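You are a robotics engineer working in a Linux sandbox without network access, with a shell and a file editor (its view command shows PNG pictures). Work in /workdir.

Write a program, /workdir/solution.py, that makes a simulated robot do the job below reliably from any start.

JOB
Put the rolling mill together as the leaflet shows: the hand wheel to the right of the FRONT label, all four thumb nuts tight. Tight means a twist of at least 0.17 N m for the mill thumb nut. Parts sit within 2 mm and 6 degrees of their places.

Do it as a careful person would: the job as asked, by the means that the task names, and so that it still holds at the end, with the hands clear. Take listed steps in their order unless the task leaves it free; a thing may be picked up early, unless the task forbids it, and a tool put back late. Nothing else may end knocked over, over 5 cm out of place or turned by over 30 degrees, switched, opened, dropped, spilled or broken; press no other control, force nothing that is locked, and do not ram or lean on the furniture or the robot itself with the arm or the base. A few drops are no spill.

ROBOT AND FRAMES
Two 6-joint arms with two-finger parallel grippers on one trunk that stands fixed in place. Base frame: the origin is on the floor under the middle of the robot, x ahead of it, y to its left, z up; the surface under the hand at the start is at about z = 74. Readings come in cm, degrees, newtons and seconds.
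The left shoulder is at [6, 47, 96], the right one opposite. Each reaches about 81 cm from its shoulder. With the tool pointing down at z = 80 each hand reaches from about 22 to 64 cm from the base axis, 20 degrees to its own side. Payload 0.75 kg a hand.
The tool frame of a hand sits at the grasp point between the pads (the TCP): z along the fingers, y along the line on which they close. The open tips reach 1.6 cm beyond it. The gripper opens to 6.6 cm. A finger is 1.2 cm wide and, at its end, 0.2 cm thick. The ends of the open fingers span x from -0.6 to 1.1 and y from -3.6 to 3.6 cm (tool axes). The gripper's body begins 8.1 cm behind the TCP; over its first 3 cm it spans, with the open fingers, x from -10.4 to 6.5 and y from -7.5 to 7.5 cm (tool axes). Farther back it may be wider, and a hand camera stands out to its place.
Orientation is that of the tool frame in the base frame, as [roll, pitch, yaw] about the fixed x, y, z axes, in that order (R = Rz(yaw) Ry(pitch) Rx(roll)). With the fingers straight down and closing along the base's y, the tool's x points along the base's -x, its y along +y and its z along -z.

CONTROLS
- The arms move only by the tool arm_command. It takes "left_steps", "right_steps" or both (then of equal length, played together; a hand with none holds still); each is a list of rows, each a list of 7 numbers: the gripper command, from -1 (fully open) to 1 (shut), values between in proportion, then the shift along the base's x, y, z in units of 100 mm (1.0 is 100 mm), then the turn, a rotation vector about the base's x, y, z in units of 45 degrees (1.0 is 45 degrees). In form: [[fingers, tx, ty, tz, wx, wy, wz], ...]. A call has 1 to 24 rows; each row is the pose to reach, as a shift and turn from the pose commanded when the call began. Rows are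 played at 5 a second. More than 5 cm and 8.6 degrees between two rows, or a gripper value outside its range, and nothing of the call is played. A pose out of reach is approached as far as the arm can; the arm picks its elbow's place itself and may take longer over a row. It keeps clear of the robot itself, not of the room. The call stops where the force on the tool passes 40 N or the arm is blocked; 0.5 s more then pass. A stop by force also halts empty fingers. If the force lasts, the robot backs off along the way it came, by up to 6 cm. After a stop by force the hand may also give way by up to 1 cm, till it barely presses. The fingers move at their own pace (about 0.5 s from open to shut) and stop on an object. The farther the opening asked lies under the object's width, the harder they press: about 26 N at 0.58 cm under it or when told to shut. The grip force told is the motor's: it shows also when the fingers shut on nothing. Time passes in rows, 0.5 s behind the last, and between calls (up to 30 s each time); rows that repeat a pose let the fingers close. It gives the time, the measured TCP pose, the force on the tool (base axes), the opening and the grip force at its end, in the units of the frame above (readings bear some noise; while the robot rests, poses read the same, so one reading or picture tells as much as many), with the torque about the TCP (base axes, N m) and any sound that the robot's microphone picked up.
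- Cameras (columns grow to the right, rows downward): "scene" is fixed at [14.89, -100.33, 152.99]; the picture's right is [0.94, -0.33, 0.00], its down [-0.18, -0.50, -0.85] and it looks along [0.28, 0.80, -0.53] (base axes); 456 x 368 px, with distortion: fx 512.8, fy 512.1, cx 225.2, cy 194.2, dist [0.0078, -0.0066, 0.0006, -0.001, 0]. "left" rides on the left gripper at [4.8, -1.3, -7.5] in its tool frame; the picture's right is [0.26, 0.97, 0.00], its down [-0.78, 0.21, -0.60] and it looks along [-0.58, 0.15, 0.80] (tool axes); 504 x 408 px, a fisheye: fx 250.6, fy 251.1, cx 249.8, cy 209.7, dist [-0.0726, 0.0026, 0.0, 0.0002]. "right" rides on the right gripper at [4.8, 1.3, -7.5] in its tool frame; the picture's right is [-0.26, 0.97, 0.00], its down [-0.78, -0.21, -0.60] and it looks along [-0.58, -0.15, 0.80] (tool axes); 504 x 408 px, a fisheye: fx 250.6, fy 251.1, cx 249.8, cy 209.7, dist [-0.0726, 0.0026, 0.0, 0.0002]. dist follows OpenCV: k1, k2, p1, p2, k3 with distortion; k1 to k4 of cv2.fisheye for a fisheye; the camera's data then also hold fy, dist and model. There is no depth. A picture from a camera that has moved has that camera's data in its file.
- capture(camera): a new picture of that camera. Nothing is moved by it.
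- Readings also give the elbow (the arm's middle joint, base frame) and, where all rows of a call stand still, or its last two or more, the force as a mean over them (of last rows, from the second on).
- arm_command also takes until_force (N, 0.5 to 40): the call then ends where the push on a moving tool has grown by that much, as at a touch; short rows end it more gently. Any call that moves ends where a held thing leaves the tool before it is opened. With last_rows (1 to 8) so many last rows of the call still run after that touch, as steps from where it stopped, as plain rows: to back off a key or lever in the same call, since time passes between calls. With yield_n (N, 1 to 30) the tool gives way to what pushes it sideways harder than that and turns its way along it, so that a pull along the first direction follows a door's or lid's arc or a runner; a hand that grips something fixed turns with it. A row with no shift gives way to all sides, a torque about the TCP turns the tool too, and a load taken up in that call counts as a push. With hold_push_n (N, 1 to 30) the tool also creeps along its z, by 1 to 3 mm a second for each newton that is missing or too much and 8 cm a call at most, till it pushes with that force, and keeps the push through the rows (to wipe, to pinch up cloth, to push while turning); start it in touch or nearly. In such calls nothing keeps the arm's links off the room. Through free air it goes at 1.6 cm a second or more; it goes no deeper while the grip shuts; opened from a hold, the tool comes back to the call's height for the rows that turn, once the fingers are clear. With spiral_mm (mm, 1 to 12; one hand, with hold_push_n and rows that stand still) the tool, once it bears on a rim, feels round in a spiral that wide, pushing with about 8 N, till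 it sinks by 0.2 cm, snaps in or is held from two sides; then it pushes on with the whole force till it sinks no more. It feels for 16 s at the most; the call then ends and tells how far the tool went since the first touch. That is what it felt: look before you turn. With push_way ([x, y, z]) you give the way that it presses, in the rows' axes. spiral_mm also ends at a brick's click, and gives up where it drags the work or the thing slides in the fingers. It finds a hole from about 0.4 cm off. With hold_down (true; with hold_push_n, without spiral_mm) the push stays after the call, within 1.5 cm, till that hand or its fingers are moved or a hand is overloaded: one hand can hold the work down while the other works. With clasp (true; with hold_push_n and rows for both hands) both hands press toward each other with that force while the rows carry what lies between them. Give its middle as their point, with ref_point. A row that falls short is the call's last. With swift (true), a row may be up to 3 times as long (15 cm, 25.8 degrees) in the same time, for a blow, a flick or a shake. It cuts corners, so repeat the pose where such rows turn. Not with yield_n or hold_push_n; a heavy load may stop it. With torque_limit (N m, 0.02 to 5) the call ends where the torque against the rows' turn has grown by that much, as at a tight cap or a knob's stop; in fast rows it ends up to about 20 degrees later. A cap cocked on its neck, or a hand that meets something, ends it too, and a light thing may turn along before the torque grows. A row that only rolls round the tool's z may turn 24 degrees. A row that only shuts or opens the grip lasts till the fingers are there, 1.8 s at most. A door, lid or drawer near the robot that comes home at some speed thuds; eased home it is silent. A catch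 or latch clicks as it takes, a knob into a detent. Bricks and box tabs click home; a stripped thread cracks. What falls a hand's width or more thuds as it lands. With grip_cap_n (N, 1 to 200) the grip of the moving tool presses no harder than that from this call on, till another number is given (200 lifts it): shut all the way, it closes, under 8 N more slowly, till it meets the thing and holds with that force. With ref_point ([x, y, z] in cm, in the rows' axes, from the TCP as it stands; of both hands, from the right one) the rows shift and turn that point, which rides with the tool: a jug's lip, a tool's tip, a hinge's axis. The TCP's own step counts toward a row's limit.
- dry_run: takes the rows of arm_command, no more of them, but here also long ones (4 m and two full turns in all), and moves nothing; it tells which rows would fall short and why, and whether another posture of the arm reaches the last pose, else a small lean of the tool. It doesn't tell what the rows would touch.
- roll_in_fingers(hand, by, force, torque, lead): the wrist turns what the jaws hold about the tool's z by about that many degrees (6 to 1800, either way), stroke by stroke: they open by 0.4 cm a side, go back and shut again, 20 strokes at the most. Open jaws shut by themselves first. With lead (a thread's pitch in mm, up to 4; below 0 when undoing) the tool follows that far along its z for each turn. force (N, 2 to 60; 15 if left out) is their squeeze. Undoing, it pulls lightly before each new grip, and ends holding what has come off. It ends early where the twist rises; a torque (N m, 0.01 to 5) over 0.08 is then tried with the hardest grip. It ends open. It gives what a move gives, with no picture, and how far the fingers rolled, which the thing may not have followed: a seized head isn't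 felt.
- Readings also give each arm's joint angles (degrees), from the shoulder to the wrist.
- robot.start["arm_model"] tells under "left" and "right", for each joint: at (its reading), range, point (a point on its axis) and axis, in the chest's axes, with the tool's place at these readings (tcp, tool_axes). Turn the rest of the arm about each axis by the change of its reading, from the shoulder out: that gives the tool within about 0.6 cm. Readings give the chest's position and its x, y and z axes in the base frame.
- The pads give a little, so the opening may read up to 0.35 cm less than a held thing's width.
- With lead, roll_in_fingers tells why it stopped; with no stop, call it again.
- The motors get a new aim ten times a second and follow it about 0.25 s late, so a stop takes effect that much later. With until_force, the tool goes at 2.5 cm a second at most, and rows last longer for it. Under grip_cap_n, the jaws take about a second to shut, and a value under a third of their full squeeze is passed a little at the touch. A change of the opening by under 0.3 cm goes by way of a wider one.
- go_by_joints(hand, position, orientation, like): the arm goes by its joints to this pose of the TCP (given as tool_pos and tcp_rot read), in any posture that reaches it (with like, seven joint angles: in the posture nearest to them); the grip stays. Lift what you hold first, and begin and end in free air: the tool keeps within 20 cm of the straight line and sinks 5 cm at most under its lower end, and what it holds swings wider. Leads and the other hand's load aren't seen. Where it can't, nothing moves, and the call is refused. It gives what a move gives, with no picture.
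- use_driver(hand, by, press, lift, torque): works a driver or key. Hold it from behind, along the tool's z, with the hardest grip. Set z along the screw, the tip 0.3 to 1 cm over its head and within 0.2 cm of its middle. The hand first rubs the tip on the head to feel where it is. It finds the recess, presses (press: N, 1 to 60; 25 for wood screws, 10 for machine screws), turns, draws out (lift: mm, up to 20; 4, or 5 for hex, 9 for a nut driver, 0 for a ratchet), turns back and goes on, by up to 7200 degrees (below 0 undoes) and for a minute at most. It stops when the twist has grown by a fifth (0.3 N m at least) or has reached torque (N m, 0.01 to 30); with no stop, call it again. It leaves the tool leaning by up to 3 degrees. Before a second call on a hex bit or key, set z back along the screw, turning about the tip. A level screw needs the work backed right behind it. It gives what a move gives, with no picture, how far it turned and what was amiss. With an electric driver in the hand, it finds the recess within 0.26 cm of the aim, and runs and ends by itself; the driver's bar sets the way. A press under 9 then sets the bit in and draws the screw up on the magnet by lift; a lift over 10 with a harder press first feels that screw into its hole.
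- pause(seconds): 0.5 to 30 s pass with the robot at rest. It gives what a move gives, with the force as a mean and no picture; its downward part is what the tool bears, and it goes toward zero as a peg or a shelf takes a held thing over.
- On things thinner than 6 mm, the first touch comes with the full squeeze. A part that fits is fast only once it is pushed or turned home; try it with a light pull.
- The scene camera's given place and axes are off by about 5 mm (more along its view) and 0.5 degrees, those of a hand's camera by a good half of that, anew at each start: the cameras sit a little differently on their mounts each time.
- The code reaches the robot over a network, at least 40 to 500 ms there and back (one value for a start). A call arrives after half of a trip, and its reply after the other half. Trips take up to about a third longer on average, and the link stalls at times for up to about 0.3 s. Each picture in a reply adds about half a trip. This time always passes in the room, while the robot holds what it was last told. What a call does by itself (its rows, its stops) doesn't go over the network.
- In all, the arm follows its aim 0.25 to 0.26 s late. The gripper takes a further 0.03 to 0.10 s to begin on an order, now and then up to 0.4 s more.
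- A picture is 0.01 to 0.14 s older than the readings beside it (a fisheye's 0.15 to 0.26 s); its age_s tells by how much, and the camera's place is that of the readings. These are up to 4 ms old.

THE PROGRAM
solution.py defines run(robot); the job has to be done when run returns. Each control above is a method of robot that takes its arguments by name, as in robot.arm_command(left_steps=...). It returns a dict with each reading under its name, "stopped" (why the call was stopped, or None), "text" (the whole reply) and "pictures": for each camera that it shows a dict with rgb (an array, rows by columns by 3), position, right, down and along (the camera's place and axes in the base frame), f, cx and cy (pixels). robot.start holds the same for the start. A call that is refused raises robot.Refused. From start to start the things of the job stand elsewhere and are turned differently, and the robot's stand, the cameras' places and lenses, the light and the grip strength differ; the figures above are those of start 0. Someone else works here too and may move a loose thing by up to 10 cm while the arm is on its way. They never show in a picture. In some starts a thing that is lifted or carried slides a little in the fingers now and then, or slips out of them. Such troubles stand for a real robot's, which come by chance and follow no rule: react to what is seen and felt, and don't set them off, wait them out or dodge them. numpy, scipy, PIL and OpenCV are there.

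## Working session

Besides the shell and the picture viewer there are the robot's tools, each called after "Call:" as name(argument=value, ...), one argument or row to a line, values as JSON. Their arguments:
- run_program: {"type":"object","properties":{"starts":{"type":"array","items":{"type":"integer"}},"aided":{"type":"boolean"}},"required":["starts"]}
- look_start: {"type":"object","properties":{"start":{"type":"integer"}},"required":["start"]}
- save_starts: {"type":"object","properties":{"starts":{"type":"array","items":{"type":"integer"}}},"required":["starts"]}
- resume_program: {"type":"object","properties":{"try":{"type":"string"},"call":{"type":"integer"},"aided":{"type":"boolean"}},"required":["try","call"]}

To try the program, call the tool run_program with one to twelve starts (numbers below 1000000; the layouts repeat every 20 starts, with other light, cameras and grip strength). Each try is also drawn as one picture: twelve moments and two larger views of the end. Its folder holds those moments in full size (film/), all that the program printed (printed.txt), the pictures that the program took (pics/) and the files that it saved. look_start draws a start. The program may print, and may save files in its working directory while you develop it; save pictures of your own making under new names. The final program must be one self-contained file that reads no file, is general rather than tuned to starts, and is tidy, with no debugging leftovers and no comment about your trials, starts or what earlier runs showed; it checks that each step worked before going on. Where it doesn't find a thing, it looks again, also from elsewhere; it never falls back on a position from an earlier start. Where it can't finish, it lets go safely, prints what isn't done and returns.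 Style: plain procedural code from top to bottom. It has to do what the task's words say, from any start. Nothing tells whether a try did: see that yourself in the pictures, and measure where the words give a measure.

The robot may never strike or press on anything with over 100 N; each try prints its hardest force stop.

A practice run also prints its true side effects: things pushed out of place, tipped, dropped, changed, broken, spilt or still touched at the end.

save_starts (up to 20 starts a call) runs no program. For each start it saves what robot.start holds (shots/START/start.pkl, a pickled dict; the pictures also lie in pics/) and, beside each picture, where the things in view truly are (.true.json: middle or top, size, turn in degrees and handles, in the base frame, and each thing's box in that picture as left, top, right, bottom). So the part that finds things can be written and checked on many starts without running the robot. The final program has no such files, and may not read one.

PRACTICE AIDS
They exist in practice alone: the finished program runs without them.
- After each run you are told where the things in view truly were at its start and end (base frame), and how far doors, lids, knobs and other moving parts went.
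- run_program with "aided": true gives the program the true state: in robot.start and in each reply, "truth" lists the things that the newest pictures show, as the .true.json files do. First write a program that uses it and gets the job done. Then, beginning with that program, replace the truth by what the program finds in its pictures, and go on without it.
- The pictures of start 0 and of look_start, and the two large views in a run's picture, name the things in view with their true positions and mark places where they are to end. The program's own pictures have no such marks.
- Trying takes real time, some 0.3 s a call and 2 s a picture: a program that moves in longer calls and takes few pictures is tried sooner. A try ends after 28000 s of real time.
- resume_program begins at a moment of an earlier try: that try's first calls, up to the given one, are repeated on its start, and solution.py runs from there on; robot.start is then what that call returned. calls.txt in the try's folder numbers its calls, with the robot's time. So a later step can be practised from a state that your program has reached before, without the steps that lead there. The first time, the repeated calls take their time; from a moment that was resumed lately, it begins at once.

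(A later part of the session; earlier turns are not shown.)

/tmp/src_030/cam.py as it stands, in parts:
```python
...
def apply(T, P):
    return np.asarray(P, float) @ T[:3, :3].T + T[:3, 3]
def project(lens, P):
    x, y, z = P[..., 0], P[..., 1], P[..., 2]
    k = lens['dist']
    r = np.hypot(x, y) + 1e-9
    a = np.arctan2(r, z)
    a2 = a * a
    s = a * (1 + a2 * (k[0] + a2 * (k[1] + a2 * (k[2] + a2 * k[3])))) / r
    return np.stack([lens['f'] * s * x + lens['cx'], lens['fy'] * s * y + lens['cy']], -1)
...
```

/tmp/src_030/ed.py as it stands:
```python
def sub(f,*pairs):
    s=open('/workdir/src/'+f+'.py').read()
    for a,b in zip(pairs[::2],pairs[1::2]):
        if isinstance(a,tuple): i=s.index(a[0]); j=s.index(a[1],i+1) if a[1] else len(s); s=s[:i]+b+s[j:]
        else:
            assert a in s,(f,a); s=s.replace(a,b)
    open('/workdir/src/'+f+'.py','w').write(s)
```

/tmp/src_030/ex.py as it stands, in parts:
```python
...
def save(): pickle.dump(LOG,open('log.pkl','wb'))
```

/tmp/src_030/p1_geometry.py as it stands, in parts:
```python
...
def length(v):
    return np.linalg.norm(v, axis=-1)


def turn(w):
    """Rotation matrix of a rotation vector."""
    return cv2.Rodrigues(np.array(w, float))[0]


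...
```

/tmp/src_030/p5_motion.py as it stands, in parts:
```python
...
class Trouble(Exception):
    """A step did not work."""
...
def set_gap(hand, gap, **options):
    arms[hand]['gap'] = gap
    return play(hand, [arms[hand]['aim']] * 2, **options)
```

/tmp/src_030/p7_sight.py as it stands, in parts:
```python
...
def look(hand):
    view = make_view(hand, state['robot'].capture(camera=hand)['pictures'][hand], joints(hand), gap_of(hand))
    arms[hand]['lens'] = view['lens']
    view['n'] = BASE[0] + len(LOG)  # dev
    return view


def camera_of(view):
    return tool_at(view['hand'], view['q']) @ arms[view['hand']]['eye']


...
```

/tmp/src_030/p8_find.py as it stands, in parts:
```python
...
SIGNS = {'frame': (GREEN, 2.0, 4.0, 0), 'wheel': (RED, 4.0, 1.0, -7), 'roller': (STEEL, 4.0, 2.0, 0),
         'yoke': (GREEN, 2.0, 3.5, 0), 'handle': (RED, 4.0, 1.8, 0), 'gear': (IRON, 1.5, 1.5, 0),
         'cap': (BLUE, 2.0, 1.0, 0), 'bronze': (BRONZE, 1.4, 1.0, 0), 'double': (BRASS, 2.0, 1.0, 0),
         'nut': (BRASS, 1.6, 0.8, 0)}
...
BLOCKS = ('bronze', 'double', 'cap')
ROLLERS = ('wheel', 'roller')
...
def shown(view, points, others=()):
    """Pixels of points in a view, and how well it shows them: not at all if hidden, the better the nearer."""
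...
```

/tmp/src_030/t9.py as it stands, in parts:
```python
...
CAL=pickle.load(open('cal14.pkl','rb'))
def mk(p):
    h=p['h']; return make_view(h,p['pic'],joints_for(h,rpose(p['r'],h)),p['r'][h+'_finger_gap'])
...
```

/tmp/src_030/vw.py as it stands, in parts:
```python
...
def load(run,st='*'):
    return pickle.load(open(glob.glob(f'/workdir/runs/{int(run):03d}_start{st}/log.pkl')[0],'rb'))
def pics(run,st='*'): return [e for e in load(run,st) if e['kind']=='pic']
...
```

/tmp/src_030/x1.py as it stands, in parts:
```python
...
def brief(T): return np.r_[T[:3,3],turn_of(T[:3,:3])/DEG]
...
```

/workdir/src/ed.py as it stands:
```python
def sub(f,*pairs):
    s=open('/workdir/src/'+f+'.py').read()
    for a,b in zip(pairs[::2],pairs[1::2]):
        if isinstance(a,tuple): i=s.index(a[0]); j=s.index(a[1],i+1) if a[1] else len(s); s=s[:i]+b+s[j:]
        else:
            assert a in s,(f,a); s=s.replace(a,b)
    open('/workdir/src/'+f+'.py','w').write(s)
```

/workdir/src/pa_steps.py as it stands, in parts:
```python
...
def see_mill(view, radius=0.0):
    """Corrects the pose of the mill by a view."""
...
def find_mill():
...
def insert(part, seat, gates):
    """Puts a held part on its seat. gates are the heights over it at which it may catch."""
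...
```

```bash
cd /workdir/src && python - <<'E'
from ed import sub
sub('p5_motion',
'''    """Joint aims from a to b that move the tool by at most pace a row."""
    count = 1
''','''    """Joint aims from a to b that move the tool by at most pace a row, and slowly if the elbow is nearly straight."""
    count, pace = 1, min(pace, max(1.2, (min(a[2], b[2]) / DEG - 15) / 12))
''',
'''    while abs(aims[-1] - aims[-2])[:5].max() > 1.0 * DEG:
''','''    if len(aims) > 4:
        aims = list(uniform_filter1d(np.array([aims[0], *aims, aims[-1]]), 3, axis=0, mode='nearest'))
    while abs(aims[-1] - aims[-2])[:5].max() > 1.0 * DEG:
''')
sub('p1_geometry','from scipy.optimize','from scipy.ndimage import uniform_filter1d\nfrom scipy.optimize')
sub('p7_sight','[0.7, 0.5, 0.5, 2, 2, 2]','[0.7, 0.5, 0.5, 3, 2, 2]')
sub('p9_plan',
'''    """The nearest place on the board where a hand can come straight down on every stud of the frame."""
''','''    """The nearest place on the board where the hand that fetches the rollers can come straight down on every stud."""
    shoulder = SHOULDER[nearer_hand(apply(state['home'], CRADLES[0]))]
''',
'''        studs = apply(T, np.insert(STUDS, 2, 0, 1))
        reach = min(length((studs - SHOULDER[hand])[:, :2]).max() for hand in SIDE)
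''','''        reach = length((apply(T, np.insert(STUDS, 2, 0, 1)) - shoulder)[:, :2]).max()
''',
"costs = 0.02 * (length(spots - part['pose'][:3, 3]) + length(spots - mill[:3, 3]))","costs = 0.04 * length(spots - part['pose'][:3, 3]) + 0.03 * length(spots - mill[:3, 3])",
"    sides, up = [np.eye(3)], part['pose'][2, :3]\n","    sides, up = [resting(part['kind'])], part['pose'][2, :3]\n",
"2 * (abs(R[2]).max() < 0.99)","2 * (abs(R[2]).max() < 0.98)")
sub('p5_motion','def within_limits(','''def nearer_hand(point):
    return min(SIDE, key=lambda hand: length(point - SHOULDER[hand]))


def within_limits(''')
sub('p8_find',"min(SIDE, key=lambda h: length(point - SHOULDER[h]))","nearer_hand(point)","min(SIDE, key=lambda h: length(mill[:3, 3] - SHOULDER[h]))","nearer_hand(mill[:3, 3])",
'def stances(','''def resting(kind):
    """How a part rests on level ground: the hand wheel props up its end of the roller."""
    return turn(-7.9 * DEG * X * (kind == 'wheel'))


def stances(''',
"    leans = [np.eye(3)] + [turn(20 * DEG * w) for w in (X, -X, Y, -Y) if kind in BLOCKS]\n",
"    leans = [np.eye(3)] + [turn(20 * DEG * w) for w in (X, -X, Y, -Y) if kind in BLOCKS] + [resting(kind)] * (kind == 'wheel')\n",
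'''        height = SIGNS[kind][1] if kind in ROLLERS else 0.6 - (SHAPES[kind]['corners'] @ R[2]).min()
''','''        height = SIGNS[kind][1] if kind in ROLLERS and cradled else 0.6 - (SHAPES[kind]['corners'] @ R[2]).min()
''',
'''    radius = 3.5 if kind == 'roller' else 0.5 + 0.6 * SIGNS[kind][2]
''','''    radius = 3.5 if kind == 'roller' else 0.5 + 0.6 * SIGNS[kind][2]
    cradled = length(apply(state['home'], CRADLES + SIGNS[kind][3] * Y) - spot).min() < 3 if kind in ROLLERS else False
''',
"if kind in ROLLERS and cradled else","if cradled else")
sub('pa_steps',"min(SIDE, key=lambda h: length(nut['pose'][:3, 3] - SHOULDER[h]))","nearer_hand(nut['pose'][:3, 3])",
"    if found['score'] < 0.25:\n        raise Trouble('the mill is not","    if found['score'] < (0.22 if found['count'] > 150 else 0.15):\n        raise Trouble('the mill is not",
"    if score < 0.25:\n        raise Trouble('the mill was not found')","    if score < 0.2:\n        raise Trouble('the mill was not found')",
"if score > 0.33:\n            break","if score > 0.28:\n            break",
"    up = T[:3, :3] @ np.round(T[2, :3])\n","    up = T[:3, :3] @ (T[2, :3] if part['kind'] in ROLLERS else np.round(T[2, :3]))\n")
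sub('pb_run','''    set_gap(hand, OPEN)
    view = look(hand)
    see_mill(view, 2.5)
    see_mill(view)
''','''    find_mill()
''')
E
grep -n "def grounded" -A6 p8_find.py; cat t16.py
```

```text
97:def grounded(kind, T):
98-    """The pose of a part that seems to be just over or under the ground, moved onto it."""
99-    points = apply(T, SHAPES[kind]['cloud'])
100-    gap = (points[:, 2] - np.where(inside_board(points) > 0.3, BOARD, TABLE)).min()
101-    return raised(T, -gap) if abs(gap) < 0.6 and kind not in ROLLERS else T
102-
103-
# dry planning on true layouts
from t9 import *
import dev
dev.brief=brief; state['last seen']={}
def guess_tilt(t,T):
    if t['kind'] in ROLLERS or t['tilt']<2: return T
    c=[k for k in CAL if k%20==s]
    if t['kind']=='yoke': return pose(T[:3,3]+.2*Z,[f[1] for f in CAL[c[0]]['found'] if f[0]=='yoke'][0][:3,:3]) if c else pose((*T[:2,3],77.2),T[:3,:3])
    if t['tilt']>60: return T@spun(X*np.pi/2)
    p=T[:3,3]-state['home'][:3,3]; up=[X,-X,Y,-Y][np.argmin(abs(np.r_[p[0]+19.3,p[0]-12.8,p[1]+30,p[1]-30]))]
    return pose(T[:3,3],turn(np.cross(up,Z)*t['tilt']*DEG)@T[:3,:3])
for s in eval(sys.argv[1]):
    N=[]; dev.note=(lambda *a:N.append(a)) if len(sys.argv)<3 else (lambda *a:(N.append(a),print(*a))); t0=time.time()
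    for h in SIDE: arms[h]=dict(error=np.zeros(9))
    state['home']=pose(true_F(s)); parts[:]=[new_part('frame',state['home'],pose()),new_part('board',state['home'])]+[new_part(t['kind'],guess_tilt(t,true_pose(t))) for t in layout(s) if t['kind']!='frame']
    state['work']=state['home']; W=work_place(); out=[]
    def done(p,T,seat=None):
        out.append('%s%s%s(%s)'%(p['kind'][:2],N[-1][4][0].upper(),'' if seat is None else '!',N[-1][3][5:] if seat is None else N[-1][6].split()[2])); p['pose'],p['seat']=T,seat
    dev.search=lambda *a:0
    def fail(*a): raise Trouble()
    dev.lose=fail
    dev.pick=dev.check_seated=lambda *a:0; dev.set_down=done; dev.insert=lambda p,seat,g:done(p,W@seat,seat)
    clear_ground(lane_to(W),W); out=[str(len(out))+'|']; move_mill(W)
    for st in STEPS[:16-4*(s==11)]:
        try: mount(*st)
        except Trouble: out.append('FAIL'); done(loose(st[0],st[1][0]),W@st[1][0],st[1][0])
    print(s,W[:2,3],' '.join(o for o in out if '!' not in o or int(o[5:-1])>25),round(time.time()-t0),flush=True)
```

```bash
cd /workdir/src && export OMP_NUM_THREADS=1 OPENBLAS_NUM_THREADS=1 && cat t21.py; cat > t25.py <<'E'
from off import *
s=122
P=pics(14,s)
for h in SIDE: arms[h]=dict(CAL[s]['arms'][h]); arms[h]['tint']=BOARD_TINT
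M=CAL[s]['mill']; print(M[:3,3])
for f in CAL[s]['found']:
    if f[0]=='bronze': print(brief(f[1]),f[2])
B=[f[1] for f in CAL[s]['found'] if f[0]=='bronze' and f[1][0,3]>70][0]
V=[mk(p) for p in P if p['tag']!='finger']
V.sort(key=lambda v:-shown(v,np.array([B[:3,3]]))[1].sum())
ims=[]
for v in V[:3]:
    c=inv(camera_of(v)); im=cv2.resize(v['rgb'],None,fx=4,fy=4,interpolation=cv2.INTER_CUBIC)
    for sol in SHAPES['board']['solids']:
        for p in project(v['lens'],apply(c@M,sol)): cv2.circle(im,tuple(((p+.5)*4).astype(int).tolist()),3,(0,255,255),-1)
    p=(project(v['lens'],apply(c,B[:3,3]+[-2,1,0]))*4)
    ims.append(cv2.getRectSubPix(im,(450,450),tuple(p.tolist()))[::-1,::-1])
from PIL import Image; Image.fromarray(np.hstack(ims)).save('/workdir/v/a.png')
E
python t25.py
```

```text
from off import *
dev.note=print
def why(part):
    grips,widths,own,exact=grips_of(part['kind']); T=part['pose']@grips; print(part['kind'],brief(part['pose']),len(T))
    for hand in SIDE:
        down=T[:,2,2]<-.45; q=joints_at(hand,T); lim=within_limits(q); ab=within_limits(joints_at(hand,raised(T,4)),-3)
        c=HAND_CORNERS@T[:,:3,:3].swapaxes(1,2)+T[:,None,:3,3]; room=(c[...,2]-floor_under(c)); tip=room[:,:8].min(1); body=room[:,8:].min(1); cl=clearance(T,widths+PLAY,obstacles(part))
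        m=down&lim; print(hand,'down',down.sum(),'lim',m.sum(),'above',(m&ab).sum(),'tip',(m&(tip>0)).sum(),'body',(m&(body>0)).sum(),'clear',(m&(cl>.05)).sum(),'all',(m&ab&(tip>0)&(body>0)&(cl>.05)).sum(), 'best tip',tip[m&ab&(body>0)&(cl>.05)].max(initial=-9))
ck(25,51,1); why(loose('bronze')); print([(t['centre'],t['tilt']) for t in layout(11) if t['kind']=='bronze'])
for s in (2,14):
    for h in SIDE: arms[h]=dict(error=np.zeros(9))
    state['home']=pose(true_F(s)); parts[:]=[new_part('frame',state['home'],pose()),new_part('board',state['home'])]+[new_part(t['kind'],true_pose(t)) for t in layout(s) if t['kind']!='frame']
    move_mill(work_place()); why(max((p for p in parts if p['kind']=='bronze'),key=lambda p:p['pose'][0,3])); print([(t['centre'],t['tilt']) for t in layout(s) if t['kind']=='bronze'])
[58.36  8.96 74.8 ]
[ 71.88  24.1   75.32 -15.01  17.83 -78.38] 0.6003016944391303
[  44.78   43.12   74.81    0.73   -0.71 -105.14] 0.5744584770283128
```

View /workdir/v/a.png

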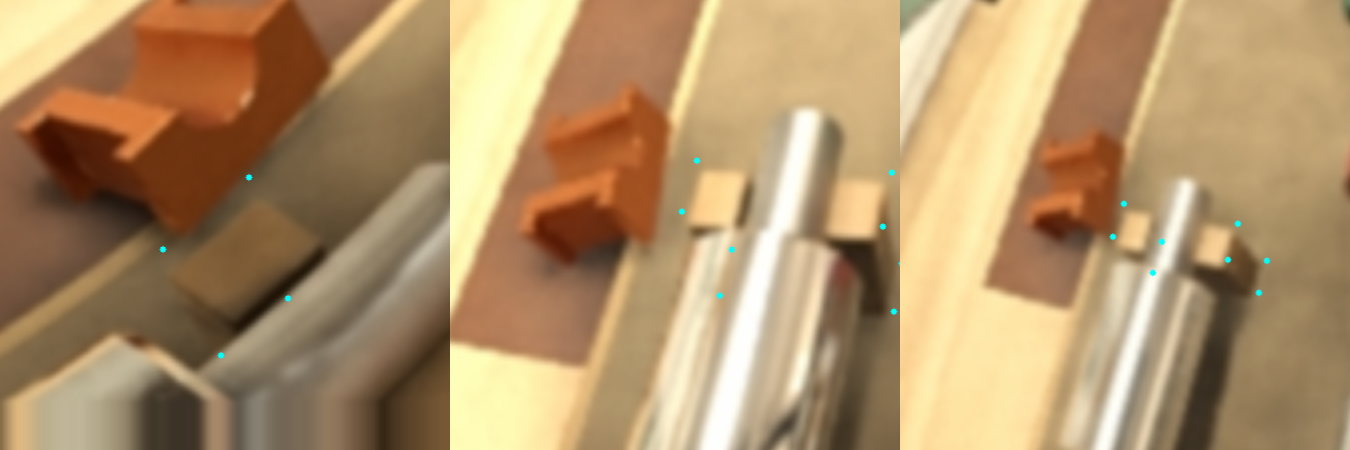

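```bash
cd /workdir/src && export OMP_NUM_THREADS=1 OPENBLAS_NUM_THREADS=1 && cat > t26.py <<'E'
from off import *
import re,sys
for d in sorted(sum((glob.glob(f'/workdir/runs/{int(r):03d}*') for r in sys.argv[1:]),[])):
    txt=open(d+'/out.txt').read(); ev=re.findall(r'\[(\d+) \d+s\] TROUBLE the (\w+) slipped',txt)
    if not ev: continue
    L=pickle.load(open(d+'/log.pkl','rb'))
    for n,kind in ev[:4]:
        n=int(n); e=L[n-1]; h='left' if 'left_steps' in e['k'] else 'right'
        j=n-2
        while L[j]['kind']=='pic' or L[j]['r'][h+'_finger_force']>10: j-=1
        t=next((x for x in L[n:] if x['kind']=='pic'),None); p=np.array(e['r'][h+'_tool_pos'])
        tr=min((x for x in (t and t['truth'] or ()) if KIND.get(x['name'])==kind),key=lambda x:length(x['centre']-p),default=None)
        print(d[-12:],n,kind,'picked',np.round(L[j]['r'][h+'_tool_pos']),'lost',p.round(),tr and (tr['centre'],tr['tilt']))
E
python t26.py 25 30 31
```

```text
/025_start43 309 roller picked [62. 24. 80.] lost [62. 24. 82.] ([62.7, 24.1, 77.9], 11)
/025_start44 165 bronze picked [63. 33. 77.] lost [64. 33. 80.] ([62.8, 33.4, 75.3], 28)
/025_start44 435 yoke picked [ 49. -23.  77.] lost [42. 10. 89.] ([41.8, 12.1, 86.7], 0)
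/030_start64 244 double picked [27. 26. 77.] lost [27. 25. 81.] ([27.5, 25.2, 75.5], 0)
/030_start67 382 cap picked [64. 38. 77.] lost [63. 38. 94.] ([62.0, 38.3, 75.2], 0)
/030_start67 633 nut picked [46.  3. 88.] lost [45.  3. 91.] ([45.7, 3.9, 87.0], 0)
/030_start67 646 nut picked [46.  4. 89.] lost [45.  3. 92.] ([45.7, 3.9, 87.0], 0)
/030_start67 661 nut picked [46.  4. 88.] lost [46.  3. 92.] ([45.7, 3.9, 87.0], 0)
/030_start74 595 nut picked [46.  5. 88.] lost [45.  5. 91.] ([45.3, 4.7, 87.2], 0)
/030_start74 609 nut picked [46.  5. 89.] lost [45.  5. 91.] ([45.3, 4.7, 87.3], 0)
/030_start74 624 nut picked [46.  5. 89.] lost [46.  5. 91.] ([45.3, 4.7, 87.3], 0)
/030_start74 638 nut picked [46.  5. 88.] lost [45.  5. 91.] ([45.3, 4.7, 87.3], 0)
/031_start61 93 bronze picked [36. -3. 77.] lost [36. -1. 93.] ([34.3, -3.6, 75.4], 21)
/031_start61 147 double picked [33.  7. 77.] lost [33.  7. 81.] ([31.8, 5.9, 75.5], 0)
/031_start61 288 wheel picked [55. 23. 79.] lost [56. 23. 83.] ([55.3, 23.3, 77.9], 11)
/031_start65 170 bronze picked [31. 32. 77.] lost [34. 29. 94.] ([31.1, 29.5, 75.6], 0)
/031_start78 81 bronze picked [28. -2. 78.] lost [28. -1. 79.] ([27.8, -2.9, 74.8], 0)
/031_start78 233 bronze picked [32. 40. 76.] lost [32. 40. 79.] ([31.7, 39.7, 74.8], 0)
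/031_start78 421 cap picked [39. 21. 78.] lost [40.  9. 94.] ([40.1, 21.4, 76.0], 0)
/031_start78 566 yoke picked [ 42. -19.  77.] lost [ 43. -19.  80.] ([42.5, -19.2, 76.1], 0)
```

```bash
cd /workdir; cd src; cat order.txt; wc -l $(for f in $(cat order.txt); do echo $f.py; done); cat live.py sol_full.py
```

```text
p1_geometry p2_shapes p2c_parts p3a_view p3_fit p4_eye p5_motion p6_room p7_sight p8_find p9_plan pa_steps pb_run x2
  147 p1_geometry.py
   92 p2_shapes.py
  110 p2c_parts.py
   52 p3a_view.py
  156 p3_fit.py
   49 p4_eye.py
  191 p5_motion.py
   79 p6_room.py
   56 p7_sight.py
  295 p8_find.py
  238 p9_plan.py
  407 pa_steps.py
  165 pb_run.py
    8 x2.py
 2045 total
# development loader: runs the parts in one namespace and records everything
import os,sys,pickle,time,traceback
sys.path.insert(0,'/workdir/src')
os.environ['OMP_NUM_THREADS']=os.environ['OPENBLAS_NUM_THREADS']='1'
for f in open('/workdir/src/order.txt').read().split(): exec(compile(open(f'/workdir/src/{f}.py').read(),f'/workdir/src/{f}.py','exec'))
cv2.setNumThreads(1)
np.set_printoptions(precision=2,suppress=True,linewidth=200)
LOG=[]; OUT=open('out.txt','w'); START=int(os.getcwd().split('start')[-1].split('_')[0]); T0=time.time()
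BASE=[0]
def note(*a): print('[%d %.0fs]'%(BASE[0]+len(LOG),time.time()-T0),*a,file=OUT,flush=True)
class Rec:
    def __init__(s,robot): s.r=robot; s.start=robot.start; s.Refused=robot.Refused
    def __getattr__(s,name):
        def f(**k):
            r=getattr(s.r,name)(**k)
            if name=='capture':
                LOG.append(dict(kind='pic',h=k['camera'],pic=r['pictures'][k['camera']],r=state['reading'],truth=r.get('truth'),tag=state.get('tag',''))); state['truth']=r.get('truth')
            else:
                LOG.append(dict(kind='move',name=name,k=k,r=r,tag=state.get('tag','')))
                extra=[l for l in r['text'].split('\n') if not l.startswith(('clock','left_','right_','chest','stops so far','stopped','left joints allow','right joints allow'))]
                if r['stopped'] or extra: note('   !!',name,(r['stopped'] or '')[:150],extra)
            return r
        return f
DRAW=[]
def save():
    pickle.dump(LOG,open('log.pkl','wb')); pickle.dump(DRAW,open('draw.pkl','wb'))
def checkpoint(name):
    pickle.dump((arms,{k:v for k,v in state.items() if k!='robot'},parts,BASE[0]+len(LOG)),open(f'ck_{name}.pkl','wb')); note('CHECKPOINT',name,'cpu %.0f'%time.process_time(),'clock',state['reading']['clock'])
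def restore(robot,run,name):
    import glob
    a,s,p,BASE[0]=pickle.load(open(glob.glob(f'/workdir/runs/{run:03d}_start{START}*/ck_{name}.pkl')[0],'rb')); arms.update(a); state.update(s); parts[:]=p; state.update(robot=Rec(robot),reading=robot.start if 'left_tool_pos' in robot.start else s['reading'])
    for a in arms.values(): a.setdefault('force',0*Z)
def begin(robot):
    state.update({'robot':Rec(robot),'reading':robot.start,'troubles':0,'dropped':False,'last seen':{},'lane':np.zeros((0,2))})
    for hand in SIDE:
        arms[hand]={'error':np.zeros(9),'lags':FIRST_LAGS,'gap':6.6,'load':None,'tint':BOARD_TINT}
        lose_aim(hand); regain_aim(hand)
exec(open('/workdir/src/live.py').read())
whole=run
def run(robot):
  try: whole(Rec(robot))
  except Exception: note(traceback.format_exc())
  finally: save()
```

```bash
cd /workdir/src; cat p1_geometry.py p2_shapes.py p2c_parts.py
```

```text
"""Assembles the rolling mill. Lengths are in cm, angles in radians unless named otherwise.

A pose is a 4 x 4 matrix. The mill's own frame has its origin under the middle of the base plate,
x from the FRONT label to the back and y along the rollers, away from the hand wheel.
"""
import functools
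import itertools

import cv2
import numpy as np
from scipy.ndimage import uniform_filter1d
from scipy.optimize import least_squares, minimize
from scipy.spatial import ConvexHull, cKDTree
from scipy.spatial.transform import Rotation

# ---------------------------------------------------------------- geometry and kinematics

DEG = np.pi / 180
X, Y, Z = np.eye(3)
SIDE = {'left': -1.0, 'right': 1.0}
OTHER = {'left': 'right', 'right': 'left'}
SHOULDER = {'left': np.array([6.0, 47.0, 96.0]), 'right': np.array([6.0, -47.0, 96.0])}
UPPER_ARM, FOREARM, HAND, CRANK = 30.58, 29.98, 19.98, 11.31 * DEG
JOINT_LOW = np.array([-100, -60, 28, -110, 14, -160]) * DEG
JOINT_HIGH = np.array([100, 70, 150, 110, 118, 160]) * DEG
AIM_LOW = np.array([-170, -100, 18, -170, 6, -172]) * DEG
AIM_HIGH = np.array([170, 69.5, 170, 170, 124, 172]) * DEG


def unit(v):
    return v / (np.linalg.norm(v, axis=-1, keepdims=True) + 1e-12)


def length(v):
    return np.linalg.norm(v, axis=-1)


def turn(w):
    """Rotation matrix of a rotation vector."""
    return cv2.Rodrigues(np.array(w, float))[0]


def turn_of(R):
    return Rotation.from_matrix(R).as_rotvec()


def turn_onto(a, b):
    """Shortest rotation that takes direction a to direction b."""
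    axis = np.cross(a, b)
    return turn(unit(axis) * np.arctan2(length(axis), np.dot(a, b)))


def pose(p=(0, 0, 0), R=np.eye(3)):
    T = np.eye(4)
    T[:3, :3], T[:3, 3] = R, p
    return T


def spun(w):
    return pose(R=turn(w))


def inv(T):
    return pose(-T[:3, :3].T @ T[:3, 3], T[:3, :3].T)


def apply(T, points):
    return np.asarray(points, float) @ T[:3, :3].T + T[:3, 3]


def raised(T, height):
    return pose(height * Z) @ T


def step_of(T):
    return np.r_[T[:3, 3], turn_of(T[:3, :3])]


def stepped(T, step):
    return T @ pose(step[:3], turn(step[3:]))


def heading(v):
    return np.arctan2(v[..., 1], v[..., 0])


def tilt_of(T):
    return np.arccos(np.clip(T[..., 2, 2], -1, 1))


def links(hand, q):
    """Elbow, wrist, the six joint axes and the tool pose at the joint angles q."""
    side, R, axes = SIDE[hand], np.eye(3), []
    for axis, angle in zip((side * Z, Y, Y, side * Z, Y, side * Z), q):
        axes.append(R @ axis)
        R = R @ turn(axis * angle)
        if len(axes) == 2:
            elbow = SHOULDER[hand] + UPPER_ARM * R @ turn(Y * CRANK)[:, 2]
    wrist = elbow + FOREARM * side * axes[3]
    return elbow, wrist, np.array(axes), pose(wrist + HAND * R[:, 2], R)


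def forward(hand, q):
    return links(hand, q)[3]


def joints_for(hand, T):
    """Joint angles, elbow up, for a tool pose or an array of them. Out of reach the elbow comes out almost straight."""
    w = T[..., :3, 3] - HAND * T[..., :3, 2] - SHOULDER[hand]
    c = np.clip((length(w) ** 2 - UPPER_ARM ** 2 - FOREARM ** 2) / (2 * UPPER_ARM * FOREARM), -1, 0.975)
    waist, bend = heading(w), np.arccos(c)
    rise = np.arctan2(length(w[..., :2]), w[..., 2]) - np.arctan2(FOREARM * np.sin(bend), UPPER_ARM + FOREARM * c)
    cw, sw, cp, sp = np.cos(waist), np.sin(waist), np.cos(rise + bend), np.sin(rise + bend)
    M = np.stack([cw * cp, sw * cp, -sp, -sw, cw, 0 * cw, cw * sp, sw * sp, cp], -1).reshape(*w.shape, 3) @ T[..., :3, :3]
    return np.stack([SIDE[hand] * waist, rise - CRANK, bend + CRANK, SIDE[hand] * heading(M[..., 2]),
                     tilt_of(M), SIDE[hand] * np.arctan2(M[..., 2, 1], -M[..., 2, 0])], -1)


def project(lens, points):
    """Pixels of points given in a camera's axes."""
    x, y, z = points[..., 0], points[..., 1], points[..., 2]
    k = lens['dist']
    if lens['model'] == 'fisheye':
        r = np.hypot(x, y) + 1e-9
        a = np.arctan2(r, z)
        s = a * (1 + a * a * (k[0] + a * a * (k[1] + a * a * (k[2] + a * a * k[3])))) / r
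    else:
        z = np.maximum(z, 1.0)
        rr = np.minimum((x * x + y * y) / (z * z), 1.5)
        s = (1 + rr * (k[0] + rr * k[1])) / z
    return np.stack([lens['f'] * s * x + lens['cx'], lens['fy'] * s * y + lens['cy']], -1)


def rays(lens, pixels):
    """Unit directions, in a camera's axes, through pixels."""
    pixels = np.asarray(pixels, float)
    x, y = (pixels[..., 0] - lens['cx']) / lens['f'], (pixels[..., 1] - lens['cy']) / lens['fy']
    k = lens['dist']
    a = d = np.hypot(x, y) + 1e-9
    for _ in range(10):
        aa = np.minimum(a * a, 2.5)
        a = d / (1 + aa * (k[0] + aa * (k[1] + (aa * (k[2] + aa * k[3]) if lens['model'] == 'fisheye' else 0))))
    if lens['model'] != 'fisheye':
        a = np.arctan(a)
    return np.stack([np.sin(a) * x / d, np.sin(a) * y / d, np.cos(a)], -1)


# ---------------------------------------------------------------- shapes of the parts
# A shape is a table of edge samples and a list of convex solids, each given by its corners.
# Columns of a sample: core point, tangent, the two face normals, rounding radius, paint.

GREEN, BLUE, BRONZE, BRASS, RED, IRON, STEEL, ANY = range(8)


def samples(points, tangents, first, second, rounding, paint):
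    points, tangents, first, second = np.broadcast_arrays(points, tangents, first, second)
    inset = (first + second) / (1 + np.sum(first * second, -1, keepdims=True))
    return np.c_[points - rounding * inset, tangents, first, second, np.tile([rounding, paint], (len(points), 1))]


def edge(a, b, first, second, rounding, paint, spacing=0.22):
    a, b = np.array(a, float), np.array(b, float)
    count = max(1, round(length(b - a) / spacing - 0.513))
    along = (np.arange(count)[:, None] + 0.75) / (count + 0.5)
    return samples(a + along * (b - a), unit(b - a), first, second, rounding, paint)


def ring(x, y, z, radius, facing, rounding, paint, bore=False):
    """Rim of a round end face that looks up (facing 1) or down (-1), or of a bore in it."""
    a = np.linspace(0, 2 * np.pi, max(12, round(26.1 * radius)), endpoint=False)
    out = np.c_[np.cos(a), np.sin(a), 0 * a]
    return samples(radius * out + [x, y, z], np.cross(Z, out), facing * Z, -out if bore else out, rounding, paint)


def barrel(x, y, low, high, radius, paint):
    """The two outlines of an upright cylinder."""
    return np.vstack([edge((x, y, a), (x, y, b), 0 * Z, 0 * Z, radius, paint) for a, b in ((low, high), (high, low))])


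def outline(corners, z, facing, rounding, paint, spacing=0.22):
    """Rim of a level face along corners that run counterclockwise."""
    corners = np.c_[corners, np.full(len(corners), z)]
    return np.vstack([edge(a, b, facing * Z, unit(np.cross(b - a, Z)), rounding, paint, spacing)
                      for a, b in zip(corners, corners[1:])])


def uprights(corners, low, high, rounding, paint, spacing=0.22):
    """The upright edges at the convex corners of a counterclockwise polygon."""
    corners = np.c_[corners, np.zeros(len(corners))]
    out = unit(np.cross(np.roll(corners, -1, 0) - corners, Z))
    return np.vstack([edge(c + low * Z, c + high * Z, m, n, rounding, paint, spacing)
                      for c, m, n in zip(corners, np.roll(out, 1, 0), out) if np.cross(m, n)[2] > 0.1])


def plate(corners, low, high, rounding, paint, spacing=0.22):
    closed = np.vstack([corners, corners[:1]])
    return np.vstack([outline(closed, high, 1, rounding, paint, spacing),
                      outline(closed, low, -1, rounding, paint, spacing),
                      uprights(corners, low, high, rounding, paint, spacing)])


def moved(T, table):
    R = T[:3, :3].T
    return np.c_[apply(T, table[:, :3]), table[:, 3:6] @ R, table[:, 6:9] @ R, table[:, 9:12] @ R, table[:, 12:]]


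def oblong(xs, ys):
    return np.array([(min(xs), min(ys)), (max(xs), min(ys)), (max(xs), max(ys)), (min(xs), max(ys))])


def letter_h(x, y, notch_x, notch_y):
    half = np.array([(x, -y), (x, -notch_y), (notch_x, -notch_y), (notch_x, notch_y), (x, notch_y), (x, y)])
    return np.vstack([half, -half])


def box(xs, ys, zs):
    return np.array([(x, y, z) for x in xs for y in ys for z in zs], float)


def drum(x, y, low, high, radius):
    return np.array([(x + radius * np.cos(a), y + radius * np.sin(a), z)
                     for a in np.linspace(0, 2 * np.pi, 6 if radius < 0.5 else 12, endpoint=False) for z in (low, high)])


def faces_of(corners):
    return np.unique(ConvexHull(corners).equations.round(4), axis=0)


def cloud_of(solids):
    """Points spread over solids, for collision checks."""
    shares = np.linspace(0, 1, 13)[:, None, None, None]
    points = np.vstack([(shares * s + (1 - shares) * s[:, None]).reshape(-1, 3) for s in solids])
    points = points[np.argsort(-length(points))]
    return points[np.unique(np.round(points / 0.6), axis=0, return_index=True)[1]]


def shape(edges, solids):
    return {'edges': np.vstack(edges), 'solids': solids, 'faces': [faces_of(s) for s in solids],
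            'corners': np.vstack(solids), 'cloud': cloud_of(solids)}


CORNERS = ((1, -1), (1, 1), (-1, -1), (-1, 1))
STUDS = [(4.3 * i, 4.2 * j) for i, j in CORNERS]
POST_TOP, STUD_TOP, THREAD, PITCH = 10.5, 12.7, 0.62, 0.1
TABLE, BOARD, STAND, STAND_FRONT = 74.0, 74.8, 86.5, 18.0
BOARD_SPAN = np.array([(-19.3, 12.8), (-30.0, 30.0)])
CRADLES = [(8.7, 21.0, 3.1), (1.4, 21.0, 3.1)]


def frame_shape():
    edges = [plate(oblong((-6.25, 6.25), (-7.5, 7.5)), 0, 1.2, 0.25, GREEN, 0.6)]
    solids = [box((-6.25, 6.25), (-7.5, 7.5), (0, 1.2))]
    for (i, j), stud in zip(CORNERS, STUDS):
        xs, ys = (1.4 * i, 5.3 * i), (3.3 * j, 5.1 * j)
        post = oblong(xs, ys)
        rising = uprights(post, 1.2, POST_TOP, 0.08, GREEN, 0.5)
        edges += [outline(np.vstack([post, post[:1]]), POST_TOP, 1, 0.08, GREEN, 0.3),
                  rising[(abs(rising[:, 0]) > 3) | (rising[:, 2] > 3.7)],
                  edge((-1.4, ys[i > 0], 3.3), (1.4, ys[i > 0], 3.3), Z, i * j * Y, 0.08, GREEN, 0.4),
                  barrel(*stud, POST_TOP, STUD_TOP, 0.28, STEEL), ring(*stud, STUD_TOP, 0.28, 1, 0.08, STEEL)]
        solids += [box(xs, ys, (0, POST_TOP)), drum(*stud, POST_TOP, STUD_TOP, 0.28)]
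    return shape(edges, solids + [box((-1.4, 1.4), (3.3 * j, 5.1 * j), (0, 3.3)) for j in (-1, 1)])


def block_shape(paint, height, grooves):
    """A bearing block, grooved in its top (1), its bottom (-1) or both."""
    top, plan, groove = height / 2, letter_h(1.67, 1.235, 1.3, 0.95), 0.735
    edges = [uprights(plan, -top, top, 0.01, paint)]
    for facing in (1, -1):
        if facing in grooves:
            land = np.vstack([(groove, -1.235), plan[:6], (groove, 1.235), (groove, -1.235)])
            a = np.linspace(0.2, np.pi - 0.2, 9)
            out = np.c_[np.cos(a), 0 * a, -facing * np.sin(a)]
            for s in (1, -1):
                edges += [outline(s * land, facing * top, facing, 0.01, paint),
                          samples(groove * out + [0, 1.235 * s, facing * top], np.cross(Y, out), s * Y, -out, 0.01, paint)]
        else:
            edges.append(outline(np.vstack([plan, plan[:1]]), facing * top, facing, 0.01, paint))
    solids = [box((-groove, groove), (-1.235, 1.235), [f * (top - groove * (f in grooves)) for f in (-1, 1)])]
    solids += [box((s * groove, s * 1.3), (-1.235, 1.235), (-top, top)) for s in (1, -1)]
    return shape(edges, solids + [box((1.3 * i, 1.67 * i), (0.95 * j, 1.235 * j), (-top, top)) for i, j in CORNERS])


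def rod(T, low, high, radius, rounding, paint):
    """Edges and solid of a cylinder along the z axis of T."""
    edges = [barrel(0, 0, low, high, radius, paint), ring(0, 0, high, radius, 1, rounding, paint),
             ring(0, 0, low, radius, -1, rounding, paint)]
    return moved(T, np.vstack(edges)), apply(T, drum(0, 0, low, high, radius))


def roller_shape(with_wheel):
    steps = [(-6.8 if with_wheel else -5.8, 5.8, 0.7, 0.1, STEEL), (-2.88, 2.88, 1.5, 0.15, STEEL)]
    steps += [(-7.56, -6.48, 2.8, 0.1, RED)] * with_wheel
    return shape(*zip(*[rod(spun(-90 * DEG * X), *step) for step in steps]))


def cog(teeth, low):
    """Edges and solids of a toothed disc."""
    root, tip = 0.15 * teeth - 0.3, 0.15 * teeth + 0.25
    tooth = [(root, -0.32, 0), (tip, -0.09, 0), (tip, 0.09, 0), (root, 0.32, 0)]
    rim = np.vstack([apply(spun(Z * 2 * np.pi * k / teeth), tooth)[:, :2] for k in range(teeth)])
    bars = [np.array([(*s * p, z) for p in rim[k:k + 4] for s in (1, -1) for z in (low, low + 0.8)])
            for k in range(0, 2 * teeth, 4)]
    return [plate(rim, low, low + 0.8, 0.02, IRON, 0.3)], [drum(0, 0, low, low + 0.8, root)] + bars


def gear_shape():
    edges, solids = cog(16, -1.0)
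    edges += [ring(0, 0, 1.0, 1.0, 1, 0.04, ANY), barrel(0, 0, -0.2, 1.0, 1.0, ANY), ring(0, 0, -0.2, 1.0, 1, 0, ANY),
              ring(0, 0, 1.0, 0.41, 1, 0, ANY, bore=True)]
    return shape(edges, solids + [drum(0, 0, -0.2, 1.0, 1.0)])


def handle_shape():
    edges, solids = cog(12, -2.4)
    bar_edges, bar = rod(pose(1.56 * Z, turn(90 * DEG * Y)), -3.4, 3.4, 0.535, 0.2, RED)
    edges += [ring(0, 0, 2.4, 0.8, 1, 0.2, IRON), barrel(0, 0, -1.6, 2.4, 0.8, IRON), bar_edges]
    return shape(edges, solids + [drum(0, 0, -1.6, 2.4, 0.8), bar])


def yoke_shape():
    edges = [plate(letter_h(5.4, 5.4, 1.49, 3.02), -1.35, -0.65, 0.01, GREEN, 0.4)]
    edges += [ring(*stud, -0.65, 0.355, 1, 0, ANY, bore=True) for stud in STUDS]
    solids = [box((-1.49, 1.49), (-5.4, 5.4), (-1.35, -0.65))]
    solids += [box((-5.4, 5.4), (3.02 * j, 5.4 * j), (-1.35, -0.65)) for j in (1, -1)]
    for y in (-4.2, 0, 4.2):
        edges += [ring(0, y, -0.44, 0.89, 1, 0.02, STEEL), barrel(0, y, -0.44, 1.28, 0.34, STEEL),
                  ring(0, y, 1.28, 0.34, 1, 0.12, STEEL)]
        solids += [drum(0, y, -0.65, -0.44, 0.89), drum(0, y, -0.44, 1.28, 0.34)]
    return shape(edges, solids)


def nut_shape():
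    head_edges, head = rod(pose(), -0.2, 0.7, 1.2, 0.08, BRASS)
    edges = [head_edges, ring(0, 0, 0.7, 0.302, 1, 0, ANY, bore=True), ring(0, 0, -0.7, 0.75, -1, 0.03, BRASS)]
    return shape(edges, [head, drum(0, 0, -0.7, -0.2, 0.75)])


def board_shape():
    """The rests for the rollers and the yoke, which stand on the board around the frame's own place."""
    rests = [box((-1.8, 1.8), (3.7 * j, 4.8 * j), (-3.1, 0.2)) + cradle for cradle in CRADLES for j in (1, -1)]
    rests += [box((2.5, 8.5), (y - 0.8, y + 0.8), (0, 1.0)) for y in (-15.7, -24.2)]
    return shape([plate(oblong(*BOARD_SPAN), TABLE - BOARD, 0, 0.02, ANY, 2.0)], rests)


SHAPES = {'board': board_shape(), 'frame': frame_shape(), 'bronze': block_shape(BRONZE, 1.56, (1,)),
          'wheel': roller_shape(True), 'double': block_shape(BRASS, 3.06, (1, -1)), 'roller': roller_shape(False),
          'cap': block_shape(BLUE, 2.35, (-1,)), 'yoke': yoke_shape(), 'nut': nut_shape(), 'gear': gear_shape(),
          'handle': handle_shape()}
```

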